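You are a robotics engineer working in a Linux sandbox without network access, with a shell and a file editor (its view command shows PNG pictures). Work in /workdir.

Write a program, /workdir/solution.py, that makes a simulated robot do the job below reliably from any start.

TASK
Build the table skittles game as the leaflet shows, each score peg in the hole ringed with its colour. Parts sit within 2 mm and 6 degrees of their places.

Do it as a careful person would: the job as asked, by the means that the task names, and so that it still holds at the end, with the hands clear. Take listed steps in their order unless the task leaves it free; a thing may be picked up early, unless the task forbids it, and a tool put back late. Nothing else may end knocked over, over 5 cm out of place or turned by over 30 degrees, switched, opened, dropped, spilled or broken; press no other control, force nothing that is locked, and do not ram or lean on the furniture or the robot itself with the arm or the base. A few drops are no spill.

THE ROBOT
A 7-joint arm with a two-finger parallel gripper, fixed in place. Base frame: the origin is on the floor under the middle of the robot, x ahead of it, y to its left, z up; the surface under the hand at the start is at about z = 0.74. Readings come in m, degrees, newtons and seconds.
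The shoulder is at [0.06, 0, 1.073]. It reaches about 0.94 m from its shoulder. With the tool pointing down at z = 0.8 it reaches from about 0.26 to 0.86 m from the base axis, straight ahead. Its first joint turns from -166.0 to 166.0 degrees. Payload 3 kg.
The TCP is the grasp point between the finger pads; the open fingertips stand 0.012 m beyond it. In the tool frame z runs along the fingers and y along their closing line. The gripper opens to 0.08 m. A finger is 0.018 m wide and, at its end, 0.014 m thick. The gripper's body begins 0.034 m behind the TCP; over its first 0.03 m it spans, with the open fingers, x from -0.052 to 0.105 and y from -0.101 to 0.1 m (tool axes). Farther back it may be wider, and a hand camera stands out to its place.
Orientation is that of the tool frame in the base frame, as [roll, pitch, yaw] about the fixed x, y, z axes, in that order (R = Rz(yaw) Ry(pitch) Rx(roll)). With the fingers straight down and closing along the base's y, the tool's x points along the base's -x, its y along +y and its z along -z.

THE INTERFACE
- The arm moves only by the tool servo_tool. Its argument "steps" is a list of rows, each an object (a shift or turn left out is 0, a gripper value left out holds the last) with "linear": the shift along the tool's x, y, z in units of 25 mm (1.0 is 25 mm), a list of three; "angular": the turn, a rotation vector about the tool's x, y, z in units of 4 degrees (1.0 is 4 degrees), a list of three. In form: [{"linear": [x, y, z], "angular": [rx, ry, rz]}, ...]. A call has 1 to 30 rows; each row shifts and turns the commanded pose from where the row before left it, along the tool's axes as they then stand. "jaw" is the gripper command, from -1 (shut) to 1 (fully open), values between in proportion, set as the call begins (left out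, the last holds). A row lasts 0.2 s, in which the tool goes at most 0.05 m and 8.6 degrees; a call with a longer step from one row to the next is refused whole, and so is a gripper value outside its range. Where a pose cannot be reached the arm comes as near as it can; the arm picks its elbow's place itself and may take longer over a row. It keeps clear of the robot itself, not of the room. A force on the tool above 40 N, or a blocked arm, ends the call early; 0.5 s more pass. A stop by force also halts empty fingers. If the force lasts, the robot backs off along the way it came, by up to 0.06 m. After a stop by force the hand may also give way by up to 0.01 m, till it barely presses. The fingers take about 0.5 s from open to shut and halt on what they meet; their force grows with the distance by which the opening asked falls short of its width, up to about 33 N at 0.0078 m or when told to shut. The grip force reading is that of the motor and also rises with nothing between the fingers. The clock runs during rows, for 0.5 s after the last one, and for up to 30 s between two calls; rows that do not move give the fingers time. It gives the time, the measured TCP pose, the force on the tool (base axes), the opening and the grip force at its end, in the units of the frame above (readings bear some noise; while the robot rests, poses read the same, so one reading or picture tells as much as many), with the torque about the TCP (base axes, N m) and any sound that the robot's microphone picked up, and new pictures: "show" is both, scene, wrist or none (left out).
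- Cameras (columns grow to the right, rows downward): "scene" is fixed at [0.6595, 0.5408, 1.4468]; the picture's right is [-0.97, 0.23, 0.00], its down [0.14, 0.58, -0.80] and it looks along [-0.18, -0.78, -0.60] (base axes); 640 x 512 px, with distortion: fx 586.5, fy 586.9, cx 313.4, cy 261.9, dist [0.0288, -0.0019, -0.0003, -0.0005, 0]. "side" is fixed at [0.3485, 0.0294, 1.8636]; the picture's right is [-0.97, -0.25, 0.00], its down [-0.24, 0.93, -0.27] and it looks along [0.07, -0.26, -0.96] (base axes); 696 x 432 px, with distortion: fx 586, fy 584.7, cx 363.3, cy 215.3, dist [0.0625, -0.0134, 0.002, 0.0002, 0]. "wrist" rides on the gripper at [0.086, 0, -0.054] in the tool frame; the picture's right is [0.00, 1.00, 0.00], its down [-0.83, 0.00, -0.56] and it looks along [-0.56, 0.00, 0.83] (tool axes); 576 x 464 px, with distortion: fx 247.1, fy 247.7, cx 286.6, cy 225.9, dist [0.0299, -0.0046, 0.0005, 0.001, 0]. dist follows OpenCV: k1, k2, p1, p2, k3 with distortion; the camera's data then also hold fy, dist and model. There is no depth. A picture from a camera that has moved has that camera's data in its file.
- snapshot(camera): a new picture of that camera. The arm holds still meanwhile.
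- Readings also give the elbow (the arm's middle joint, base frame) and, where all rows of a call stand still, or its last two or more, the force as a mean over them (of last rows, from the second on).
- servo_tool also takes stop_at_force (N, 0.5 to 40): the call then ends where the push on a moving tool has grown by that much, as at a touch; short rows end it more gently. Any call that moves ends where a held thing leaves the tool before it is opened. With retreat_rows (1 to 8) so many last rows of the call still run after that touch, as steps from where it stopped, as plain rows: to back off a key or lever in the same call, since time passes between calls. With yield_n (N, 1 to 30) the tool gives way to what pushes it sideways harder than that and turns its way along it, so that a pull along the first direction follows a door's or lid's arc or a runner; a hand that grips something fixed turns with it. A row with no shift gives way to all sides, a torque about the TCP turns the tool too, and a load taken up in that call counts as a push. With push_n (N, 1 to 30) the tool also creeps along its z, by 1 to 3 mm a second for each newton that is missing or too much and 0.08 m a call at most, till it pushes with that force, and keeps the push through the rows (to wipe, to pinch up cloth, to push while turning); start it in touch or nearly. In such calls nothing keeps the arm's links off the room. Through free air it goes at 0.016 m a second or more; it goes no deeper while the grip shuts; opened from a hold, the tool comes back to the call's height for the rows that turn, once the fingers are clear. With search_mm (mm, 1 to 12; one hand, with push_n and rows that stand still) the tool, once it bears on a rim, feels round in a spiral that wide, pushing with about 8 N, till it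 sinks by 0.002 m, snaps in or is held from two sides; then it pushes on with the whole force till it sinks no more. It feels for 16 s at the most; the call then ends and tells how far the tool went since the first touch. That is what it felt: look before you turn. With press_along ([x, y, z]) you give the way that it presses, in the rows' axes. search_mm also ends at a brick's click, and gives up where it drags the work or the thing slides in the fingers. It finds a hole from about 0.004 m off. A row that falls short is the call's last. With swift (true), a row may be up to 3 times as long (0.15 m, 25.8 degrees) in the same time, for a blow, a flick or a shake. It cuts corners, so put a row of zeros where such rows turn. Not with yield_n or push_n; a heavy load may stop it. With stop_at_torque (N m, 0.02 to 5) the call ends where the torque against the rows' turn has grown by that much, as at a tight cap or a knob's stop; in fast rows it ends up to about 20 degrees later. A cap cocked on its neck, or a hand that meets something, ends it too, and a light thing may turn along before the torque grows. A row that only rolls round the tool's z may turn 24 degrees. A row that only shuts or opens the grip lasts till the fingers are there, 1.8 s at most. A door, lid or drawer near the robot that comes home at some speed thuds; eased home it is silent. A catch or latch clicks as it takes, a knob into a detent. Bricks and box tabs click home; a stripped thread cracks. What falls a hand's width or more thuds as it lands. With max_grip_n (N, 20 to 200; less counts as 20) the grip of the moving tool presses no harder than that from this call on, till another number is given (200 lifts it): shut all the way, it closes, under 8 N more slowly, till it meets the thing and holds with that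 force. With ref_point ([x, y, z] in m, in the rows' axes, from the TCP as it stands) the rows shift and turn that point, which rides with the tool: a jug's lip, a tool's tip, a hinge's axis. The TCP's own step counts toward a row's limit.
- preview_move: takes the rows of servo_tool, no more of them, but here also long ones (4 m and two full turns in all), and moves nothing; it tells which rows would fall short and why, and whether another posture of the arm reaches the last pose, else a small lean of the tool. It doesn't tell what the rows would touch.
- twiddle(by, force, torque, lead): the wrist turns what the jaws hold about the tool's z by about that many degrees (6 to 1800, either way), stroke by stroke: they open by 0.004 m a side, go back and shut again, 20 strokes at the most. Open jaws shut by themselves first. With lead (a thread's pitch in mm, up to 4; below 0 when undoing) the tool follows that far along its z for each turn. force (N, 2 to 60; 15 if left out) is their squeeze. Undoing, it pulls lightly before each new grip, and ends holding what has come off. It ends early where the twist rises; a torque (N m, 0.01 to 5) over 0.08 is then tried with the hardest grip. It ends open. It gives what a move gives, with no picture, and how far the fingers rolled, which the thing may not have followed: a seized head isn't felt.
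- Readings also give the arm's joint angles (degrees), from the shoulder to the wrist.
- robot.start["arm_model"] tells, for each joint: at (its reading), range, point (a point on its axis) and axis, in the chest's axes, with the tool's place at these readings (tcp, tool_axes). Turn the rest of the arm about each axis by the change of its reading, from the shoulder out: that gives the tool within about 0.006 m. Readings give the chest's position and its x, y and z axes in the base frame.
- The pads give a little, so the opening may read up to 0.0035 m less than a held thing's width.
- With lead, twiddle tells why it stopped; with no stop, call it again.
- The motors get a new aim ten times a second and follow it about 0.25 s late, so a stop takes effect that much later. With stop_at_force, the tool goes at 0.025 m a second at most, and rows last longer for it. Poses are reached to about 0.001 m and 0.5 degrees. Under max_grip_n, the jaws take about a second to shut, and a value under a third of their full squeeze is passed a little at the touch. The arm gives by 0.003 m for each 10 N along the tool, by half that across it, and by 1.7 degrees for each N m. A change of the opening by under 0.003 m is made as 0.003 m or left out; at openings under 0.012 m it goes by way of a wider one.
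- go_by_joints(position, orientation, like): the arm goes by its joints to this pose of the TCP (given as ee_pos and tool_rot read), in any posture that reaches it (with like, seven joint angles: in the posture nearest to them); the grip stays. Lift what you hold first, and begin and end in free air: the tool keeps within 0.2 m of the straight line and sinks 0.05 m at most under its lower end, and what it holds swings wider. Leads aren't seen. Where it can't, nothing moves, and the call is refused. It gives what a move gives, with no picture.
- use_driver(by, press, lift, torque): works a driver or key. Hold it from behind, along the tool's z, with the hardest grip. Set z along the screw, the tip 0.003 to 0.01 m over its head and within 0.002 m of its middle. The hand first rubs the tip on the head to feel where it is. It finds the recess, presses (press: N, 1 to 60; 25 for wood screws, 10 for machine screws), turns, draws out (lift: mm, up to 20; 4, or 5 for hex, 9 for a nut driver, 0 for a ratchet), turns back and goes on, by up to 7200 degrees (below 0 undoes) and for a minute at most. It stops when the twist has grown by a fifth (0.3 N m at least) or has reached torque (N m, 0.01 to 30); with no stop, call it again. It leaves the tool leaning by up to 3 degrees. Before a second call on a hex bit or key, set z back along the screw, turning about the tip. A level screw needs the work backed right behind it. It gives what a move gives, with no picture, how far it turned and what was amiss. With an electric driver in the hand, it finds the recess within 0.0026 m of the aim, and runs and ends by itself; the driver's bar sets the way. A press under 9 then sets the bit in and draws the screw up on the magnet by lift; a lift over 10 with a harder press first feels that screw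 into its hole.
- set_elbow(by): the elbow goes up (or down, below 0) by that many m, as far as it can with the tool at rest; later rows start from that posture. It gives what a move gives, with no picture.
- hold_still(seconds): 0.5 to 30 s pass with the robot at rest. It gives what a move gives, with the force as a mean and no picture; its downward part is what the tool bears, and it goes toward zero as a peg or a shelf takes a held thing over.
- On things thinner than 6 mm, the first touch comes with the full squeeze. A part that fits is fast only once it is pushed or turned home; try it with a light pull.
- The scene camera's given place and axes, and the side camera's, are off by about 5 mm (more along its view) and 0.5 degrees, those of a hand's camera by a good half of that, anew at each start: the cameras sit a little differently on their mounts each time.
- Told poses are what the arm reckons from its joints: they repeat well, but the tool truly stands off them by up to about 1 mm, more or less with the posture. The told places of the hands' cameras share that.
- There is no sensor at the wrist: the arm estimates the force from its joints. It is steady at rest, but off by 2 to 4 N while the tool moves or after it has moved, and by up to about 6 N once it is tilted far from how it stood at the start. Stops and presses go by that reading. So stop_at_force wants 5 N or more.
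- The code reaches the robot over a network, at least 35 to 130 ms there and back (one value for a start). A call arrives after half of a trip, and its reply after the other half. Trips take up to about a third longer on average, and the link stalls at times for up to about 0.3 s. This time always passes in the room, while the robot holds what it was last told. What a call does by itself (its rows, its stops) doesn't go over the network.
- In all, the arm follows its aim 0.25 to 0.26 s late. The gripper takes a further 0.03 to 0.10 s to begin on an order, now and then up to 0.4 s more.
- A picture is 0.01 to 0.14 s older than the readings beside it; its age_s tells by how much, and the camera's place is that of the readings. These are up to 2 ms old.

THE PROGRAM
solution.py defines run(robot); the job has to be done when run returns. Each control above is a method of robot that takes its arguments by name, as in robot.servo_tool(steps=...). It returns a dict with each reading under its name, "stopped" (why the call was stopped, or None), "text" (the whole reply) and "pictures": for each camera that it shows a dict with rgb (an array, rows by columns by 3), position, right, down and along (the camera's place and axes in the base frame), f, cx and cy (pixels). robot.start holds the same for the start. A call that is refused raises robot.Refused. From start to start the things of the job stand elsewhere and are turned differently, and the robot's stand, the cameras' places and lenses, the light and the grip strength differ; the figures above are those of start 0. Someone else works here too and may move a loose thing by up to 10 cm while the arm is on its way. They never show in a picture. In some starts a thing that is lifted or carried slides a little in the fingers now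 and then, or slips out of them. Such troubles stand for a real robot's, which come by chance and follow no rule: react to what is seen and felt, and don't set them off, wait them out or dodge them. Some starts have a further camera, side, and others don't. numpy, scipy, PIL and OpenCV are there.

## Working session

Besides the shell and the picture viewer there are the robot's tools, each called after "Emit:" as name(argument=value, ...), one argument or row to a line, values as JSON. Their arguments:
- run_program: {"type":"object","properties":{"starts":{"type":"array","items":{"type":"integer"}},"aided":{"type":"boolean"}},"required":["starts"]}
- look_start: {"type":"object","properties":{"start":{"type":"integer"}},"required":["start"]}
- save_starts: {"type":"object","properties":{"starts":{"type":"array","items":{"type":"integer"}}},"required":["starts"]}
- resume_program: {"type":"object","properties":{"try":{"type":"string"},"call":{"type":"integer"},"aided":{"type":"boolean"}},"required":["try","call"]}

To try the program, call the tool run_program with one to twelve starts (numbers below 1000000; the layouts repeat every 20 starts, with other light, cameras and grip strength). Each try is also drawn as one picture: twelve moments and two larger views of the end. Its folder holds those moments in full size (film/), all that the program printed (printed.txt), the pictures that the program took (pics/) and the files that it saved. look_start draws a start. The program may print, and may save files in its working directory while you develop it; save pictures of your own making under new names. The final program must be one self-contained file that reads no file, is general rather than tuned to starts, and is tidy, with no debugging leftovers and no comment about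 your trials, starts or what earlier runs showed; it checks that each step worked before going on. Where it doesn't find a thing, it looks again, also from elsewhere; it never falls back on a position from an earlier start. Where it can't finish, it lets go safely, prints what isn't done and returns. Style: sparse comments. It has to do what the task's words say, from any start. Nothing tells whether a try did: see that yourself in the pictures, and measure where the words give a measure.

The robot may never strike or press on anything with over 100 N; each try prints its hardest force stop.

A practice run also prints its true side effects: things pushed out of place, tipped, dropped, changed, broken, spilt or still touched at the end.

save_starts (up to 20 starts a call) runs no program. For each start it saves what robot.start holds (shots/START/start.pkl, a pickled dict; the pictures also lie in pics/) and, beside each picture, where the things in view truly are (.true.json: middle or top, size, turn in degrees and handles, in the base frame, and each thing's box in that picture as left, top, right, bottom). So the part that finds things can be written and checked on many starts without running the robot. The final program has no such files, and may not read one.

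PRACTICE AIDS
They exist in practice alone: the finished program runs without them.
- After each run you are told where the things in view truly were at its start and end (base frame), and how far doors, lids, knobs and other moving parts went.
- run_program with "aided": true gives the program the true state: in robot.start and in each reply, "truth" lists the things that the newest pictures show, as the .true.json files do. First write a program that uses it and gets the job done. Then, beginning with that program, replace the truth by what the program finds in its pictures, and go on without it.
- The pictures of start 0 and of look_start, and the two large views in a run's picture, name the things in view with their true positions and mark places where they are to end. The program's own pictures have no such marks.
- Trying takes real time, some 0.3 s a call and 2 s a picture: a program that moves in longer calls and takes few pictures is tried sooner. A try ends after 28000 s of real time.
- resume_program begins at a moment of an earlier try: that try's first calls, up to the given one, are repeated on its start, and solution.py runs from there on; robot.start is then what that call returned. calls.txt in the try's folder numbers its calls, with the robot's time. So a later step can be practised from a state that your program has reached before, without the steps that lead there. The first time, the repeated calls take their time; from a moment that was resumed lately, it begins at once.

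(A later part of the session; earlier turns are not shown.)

View /workdir/v/a.png

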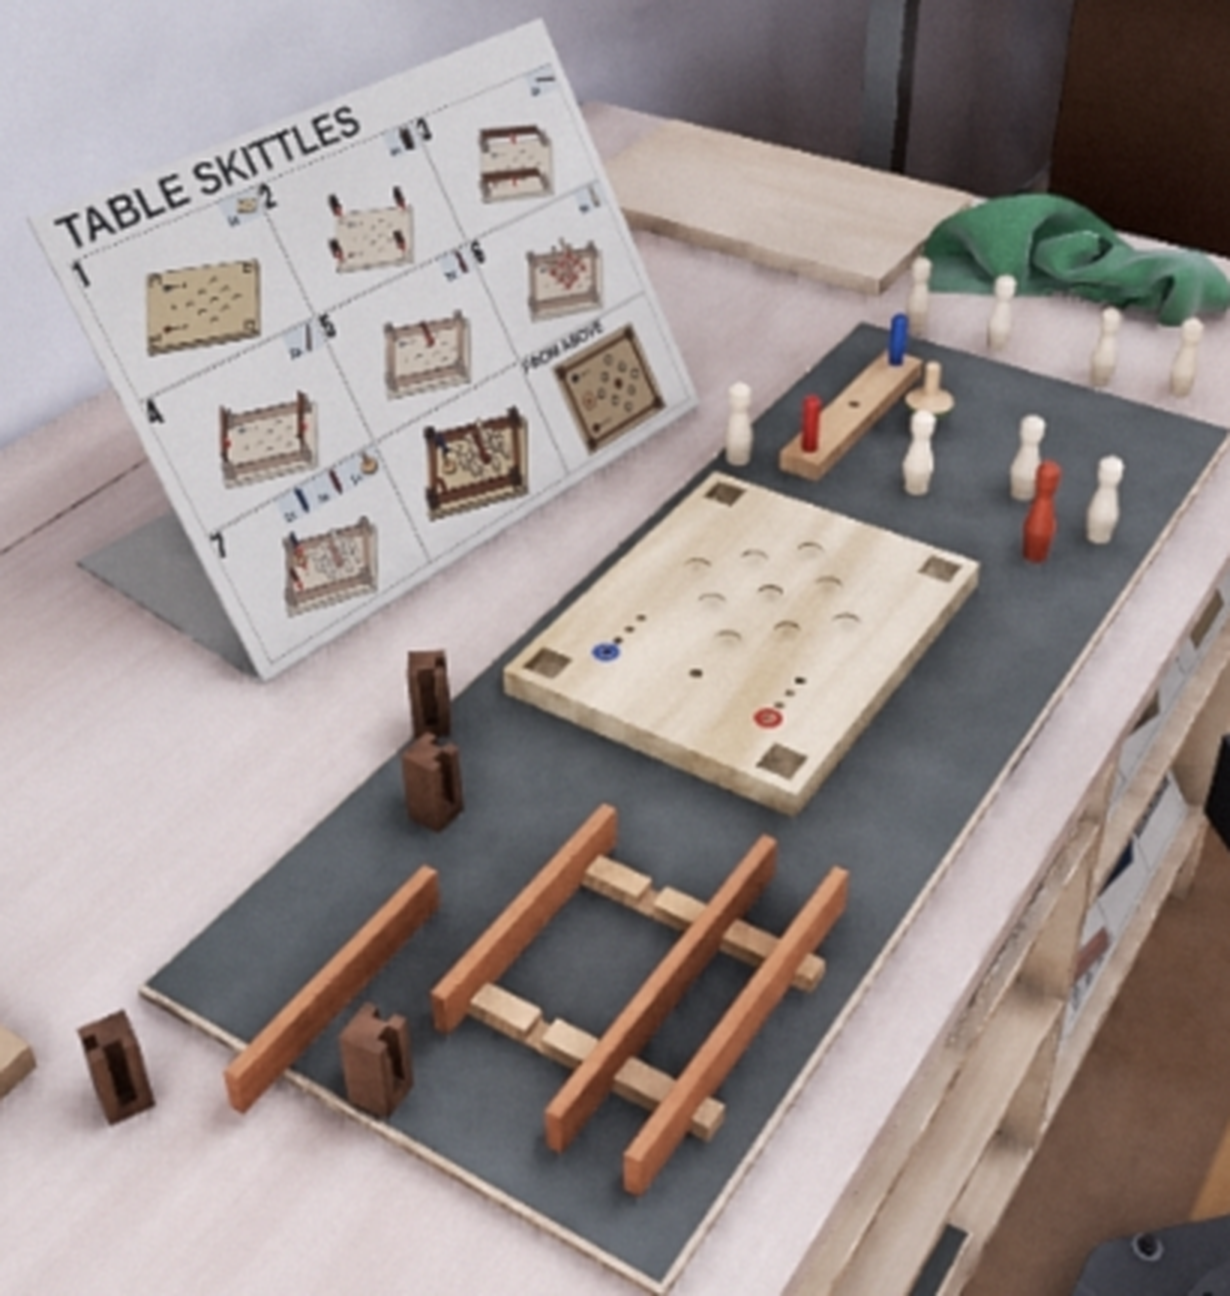

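View /workdir/v/b.png

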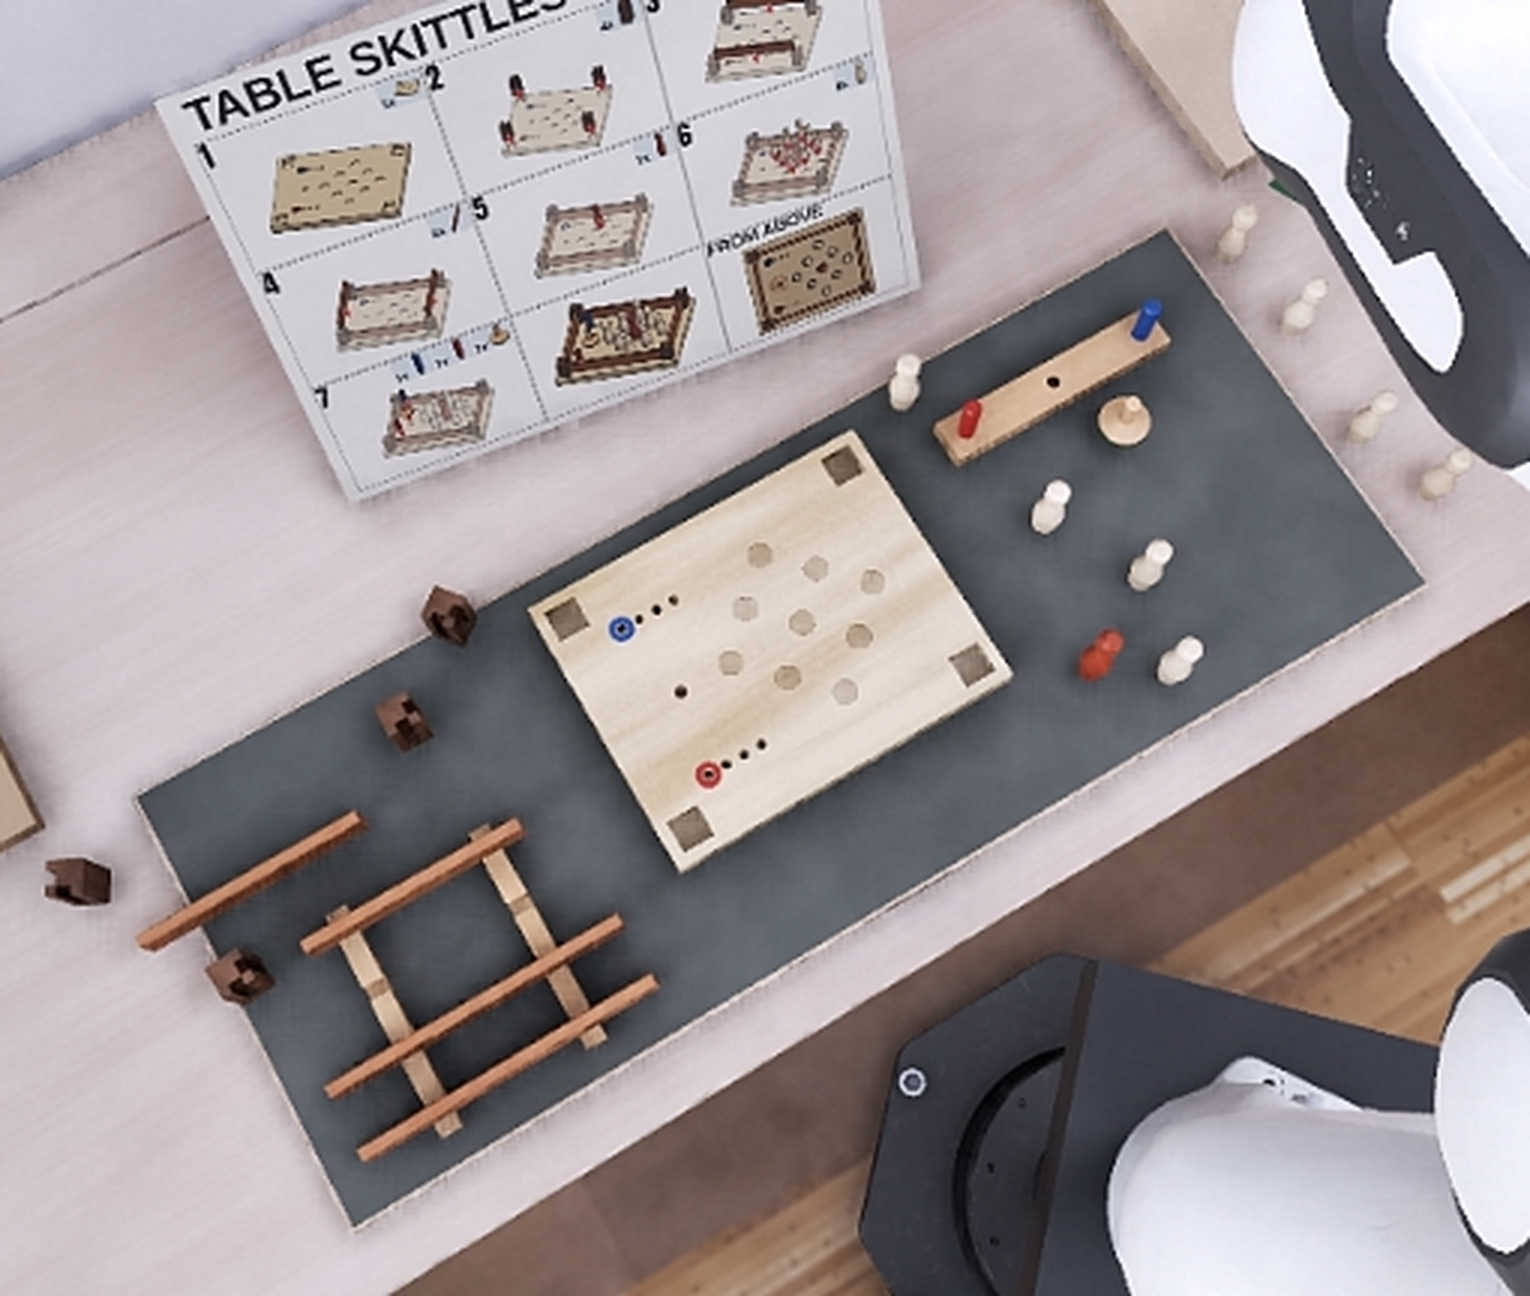

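```bash
cd /workdir; python3 -c "
from PIL import Image
for cam in ['scene','side','wrist']:
  for g in range(4):
    W,H=700,520
    m=Image.new('RGB',(W*3,H*2))
    for i in range(6):
        s=g*6+i
        if s>=20: break
        a=Image.open(f'shots/{s}/pics/000_{cam}.png'); m.paste(a,((i%3)*W,(i//3)*H))
    m.save(f'v/{cam}{g}.png')
"; for s in $(seq 0 19); do python3 -c "
import pickle
d=pickle.load(open('shots/$s/start.pkl','rb'))
print($s,d['ee_pos'],d['tool_rot'],d['chest position'],d['joint angles'],{c:(p['rgb'].shape,p['f'],p['position'].round(2).tolist()) for c,p in d['pictures'].items()})"; done
```

```text
0 [0.1597, -0.5034, 1.0881] [180.0, 0.0, -179.9] [0.0002, -0.0002, 1.0731] [-77.2, -6.6, -1.5, 123.7, -0.2, 62.9, -78.7] {'scene': ((512, 640, 3), 586.5, [0.66, 0.54, 1.45]), 'wrist': ((464, 576, 3), 247.1, [0.07, -0.5, 1.14]), 'side': ((432, 696, 3), 586.0, [0.35, 0.03, 1.86])}
1 [0.3715, 0.406, 1.0609] [180.0, 0.0, 180.0] [-0.0, 0.0001, 1.0729] [52.3, -5.4, 0.2, 126.5, 0.0, 58.9, 52.5] {'scene': ((512, 640, 3), 513.6, [0.42, -0.55, 1.46]), 'wrist': ((464, 576, 3), 247.1, [0.29, 0.41, 1.12]), 'side': ((432, 696, 3), 586.0, [0.32, 0.32, 1.88])}
2 [0.511, 0.1865, 1.0475] [-180.0, 0.0, 179.9] [0.0, -0.0002, 1.073] [22.4, -8.6, 0.1, 132.1, 0.1, 56.5, 22.5] {'scene': ((512, 640, 3), 540.3, [-0.33, 0.62, 1.64]), 'wrist': ((464, 576, 3), 247.1, [0.42, 0.19, 1.1]), 'side': ((432, 696, 3), 452.4, [0.46, 0.62, 1.82])}
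3 [0.2113, 0.3409, 1.092] [-180.0, 0.0, 179.9] [0.0001, 0.0, 1.0729] [65.3, -32.1, 0.7, 146.8, 0.4, 65.3, 65.8] {'scene': ((512, 640, 3), 521.2, [0.74, -0.21, 1.48]), 'wrist': ((464, 576, 3), 247.1, [0.12, 0.34, 1.15]), 'side': ((432, 696, 3), 412.0, [0.33, 0.48, 1.85])}
4 [0.4719, -0.113, 1.0252] [180.0, 0.0, 180.0] [-0.0001, -0.0, 1.0729] [-2.2, -18.0, -12.9, 144.7, -4.9, 52.9, -11.5] {'scene': ((512, 640, 3), 516.6, [-0.15, 0.69, 1.48]), 'wrist': ((464, 576, 3), 247.1, [0.39, -0.11, 1.08]), 'side': ((432, 696, 3), 377.1, [0.46, -0.06, 1.88])}
5 [-0.0054, 0.5255, 1.0329] [180.0, -0.1, 179.9] [0.0001, 0.0001, 1.0728] [93.7, -0.7, 3.3, 125.3, 0.2, 55.4, 97.0] {'scene': ((512, 640, 3), 507.6, [0.59, -0.13, 1.59]), 'wrist': ((464, 576, 3), 247.1, [-0.09, 0.53, 1.09]), 'side': ((432, 696, 3), 370.5, [0.18, 0.48, 1.85])}
6 [0.3565, 0.3537, 1.0768] [-180.0, 0.0, -180.0] [0.0001, 0.0001, 1.073] [49.8, -14.9, 0.2, 134.2, 0.1, 60.8, 50.0] {'scene': ((512, 640, 3), 458.9, [-0.21, 0.82, 1.61]), 'wrist': ((464, 576, 3), 247.1, [0.27, 0.35, 1.13]), 'side': ((432, 696, 3), 509.7, [0.7, 0.54, 1.84])}
7 [0.3146, 0.3693, 1.0917] [180.0, 0.0, 180.0] [0.0001, -0.0001, 1.0731] [72.0, -18.7, -15.4, 134.9, -5.5, 63.3, 59.9] {'scene': ((512, 640, 3), 507.1, [0.81, -0.02, 1.53]), 'wrist': ((464, 576, 3), 247.1, [0.23, 0.37, 1.15]), 'side': ((432, 696, 3), 558.2, [0.49, 0.03, 2.12])}
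8 [0.3815, -0.2228, 1.034] [-180.0, 0.0, -180.0] [-0.0, -0.0003, 1.0731] [-8.5, -27.5, -25.6, 149.7, -13.9, 56.3, -23.7] {'scene': ((512, 640, 3), 571.2, [0.54, 0.57, 1.42]), 'wrist': ((464, 576, 3), 247.1, [0.3, -0.22, 1.09]), 'side': ((432, 696, 3), 578.7, [0.19, -0.14, 1.89])}
9 [0.1403, 0.3964, 1.0239] [-179.9, 0.0, 179.9] [-0.0001, -0.0001, 1.0728] [77.0, -21.5, 1.6, 148.7, 0.7, 52.9, 78.1] {'scene': ((512, 640, 3), 691.0, [0.58, -0.4, 1.83]), 'wrist': ((464, 576, 3), 247.1, [0.05, 0.4, 1.08]), 'side': ((432, 696, 3), 586.0, [0.13, 0.27, 1.82])}
10 [0.499, 0.2004, 1.0195] [180.0, 0.0, -179.9] [-0.0, 0.0, 1.0731] [24.3, -7.4, 0.3, 135.3, 0.1, 52.1, 24.4] {'scene': ((512, 640, 3), 462.2, [-0.18, 0.79, 1.64]), 'wrist': ((464, 576, 3), 247.1, [0.41, 0.2, 1.07]), 'side': ((432, 696, 3), 586.0, [-0.21, 0.36, 2.09])}
11 [0.1635, 0.5325, 1.0916] [179.9, 0.0, -180.0] [-0.0, 0.0, 1.073] [78.8, -1.8, 0.2, 117.6, 0.0, 64.2, 79.0] {'scene': ((512, 640, 3), 631.0, [0.34, -0.41, 1.43]), 'wrist': ((464, 576, 3), 247.1, [0.08, 0.53, 1.15]), 'side': ((432, 696, 3), 380.6, [0.07, 0.55, 1.84])}
12 [0.188, -0.3291, 1.0299] [179.9, 0.0, 180.0] [0.0001, -0.0, 1.073] [-67.8, -32.2, -0.9, 156.4, -0.6, 55.9, -68.3] {'scene': ((512, 640, 3), 691.0, [0.63, 0.86, 1.64]), 'wrist': ((464, 576, 3), 247.1, [0.1, -0.33, 1.09]), 'side': ((432, 696, 3), 391.9, [0.2, -0.43, 1.89])}
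13 [0.4706, 0.1187, 1.0127] [180.0, 0.0, -180.0] [-0.0001, 0.0, 1.0731] [15.3, -16.4, 0.8, 145.7, 0.3, 50.6, 15.9] {'scene': ((512, 640, 3), 568.9, [-0.44, 0.41, 1.55]), 'wrist': ((464, 576, 3), 247.1, [0.38, 0.12, 1.07]), 'side': ((432, 696, 3), 418.2, [0.41, 0.31, 1.92])}
14 [0.4003, 0.278, 1.0344] [-180.0, 0.0, 179.9] [-0.0001, -0.0001, 1.0728] [39.2, -16.1, 0.1, 141.9, 0.0, 54.1, 39.3] {'scene': ((512, 640, 3), 531.0, [-0.47, 0.35, 1.47]), 'wrist': ((464, 576, 3), 247.1, [0.31, 0.28, 1.09]), 'side': ((432, 696, 3), 377.2, [0.33, 0.17, 1.88])}
15 [0.3786, -0.0493, 1.0839] [180.0, 0.0, 180.0] [-0.0001, -0.0001, 1.0729] [0.6, -42.8, -8.4, 154.8, -6.2, 67.8, -3.3] {'scene': ((512, 640, 3), 566.7, [0.01, 0.65, 1.72]), 'wrist': ((464, 576, 3), 247.1, [0.29, -0.05, 1.14]), 'side': ((432, 696, 3), 586.0, [0.72, -0.02, 1.86])}
16 [0.3094, 0.4361, 1.0815] [180.0, 0.0, 180.0] [-0.0001, -0.0001, 1.0729] [59.6, -8.1, 0.6, 126.3, 0.1, 61.8, 60.1] {'scene': ((512, 640, 3), 572.5, [0.41, -0.29, 1.63]), 'wrist': ((464, 576, 3), 247.1, [0.22, 0.44, 1.14]), 'side': ((432, 696, 3), 523.7, [0.61, 0.35, 1.87])}
17 [0.4453, 0.1264, 1.0714] [180.0, 0.0, 180.0] [0.0001, 0.0001, 1.073] [15.9, -24.8, 2.1, 144.1, 1.0, 60.7, 17.3] {'scene': ((512, 640, 3), 691.0, [-0.47, 0.39, 1.95]), 'wrist': ((464, 576, 3), 247.1, [0.36, 0.13, 1.13]), 'side': ((432, 696, 3), 495.1, [0.61, 0.44, 1.77])}
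18 [0.4424, 0.2942, 1.0925] [179.9, 0.1, 180.0] [0.0001, 0.0, 1.0731] [36.8, -12.1, 0.7, 129.0, 0.2, 63.0, 37.5] {'scene': ((512, 640, 3), 547.6, [0.0, -0.52, 1.51]), 'wrist': ((464, 576, 3), 247.1, [0.36, 0.29, 1.15]), 'side': ((432, 696, 3), 414.1, [0.17, -0.01, 1.82])}
19 [0.2714, 0.4839, 1.0811] [-180.0, 0.0, -179.9] [-0.0002, -0.0001, 1.073] [64.9, -3.8, 1.4, 121.5, 0.1, 62.3, 66.3] {'scene': ((512, 640, 3), 691.0, [-0.75, 0.9, 1.63]), 'wrist': ((464, 576, 3), 247.1, [0.18, 0.48, 1.14]), 'side': ((432, 696, 3), 586.0, [0.03, 0.15, 2.21])}
```

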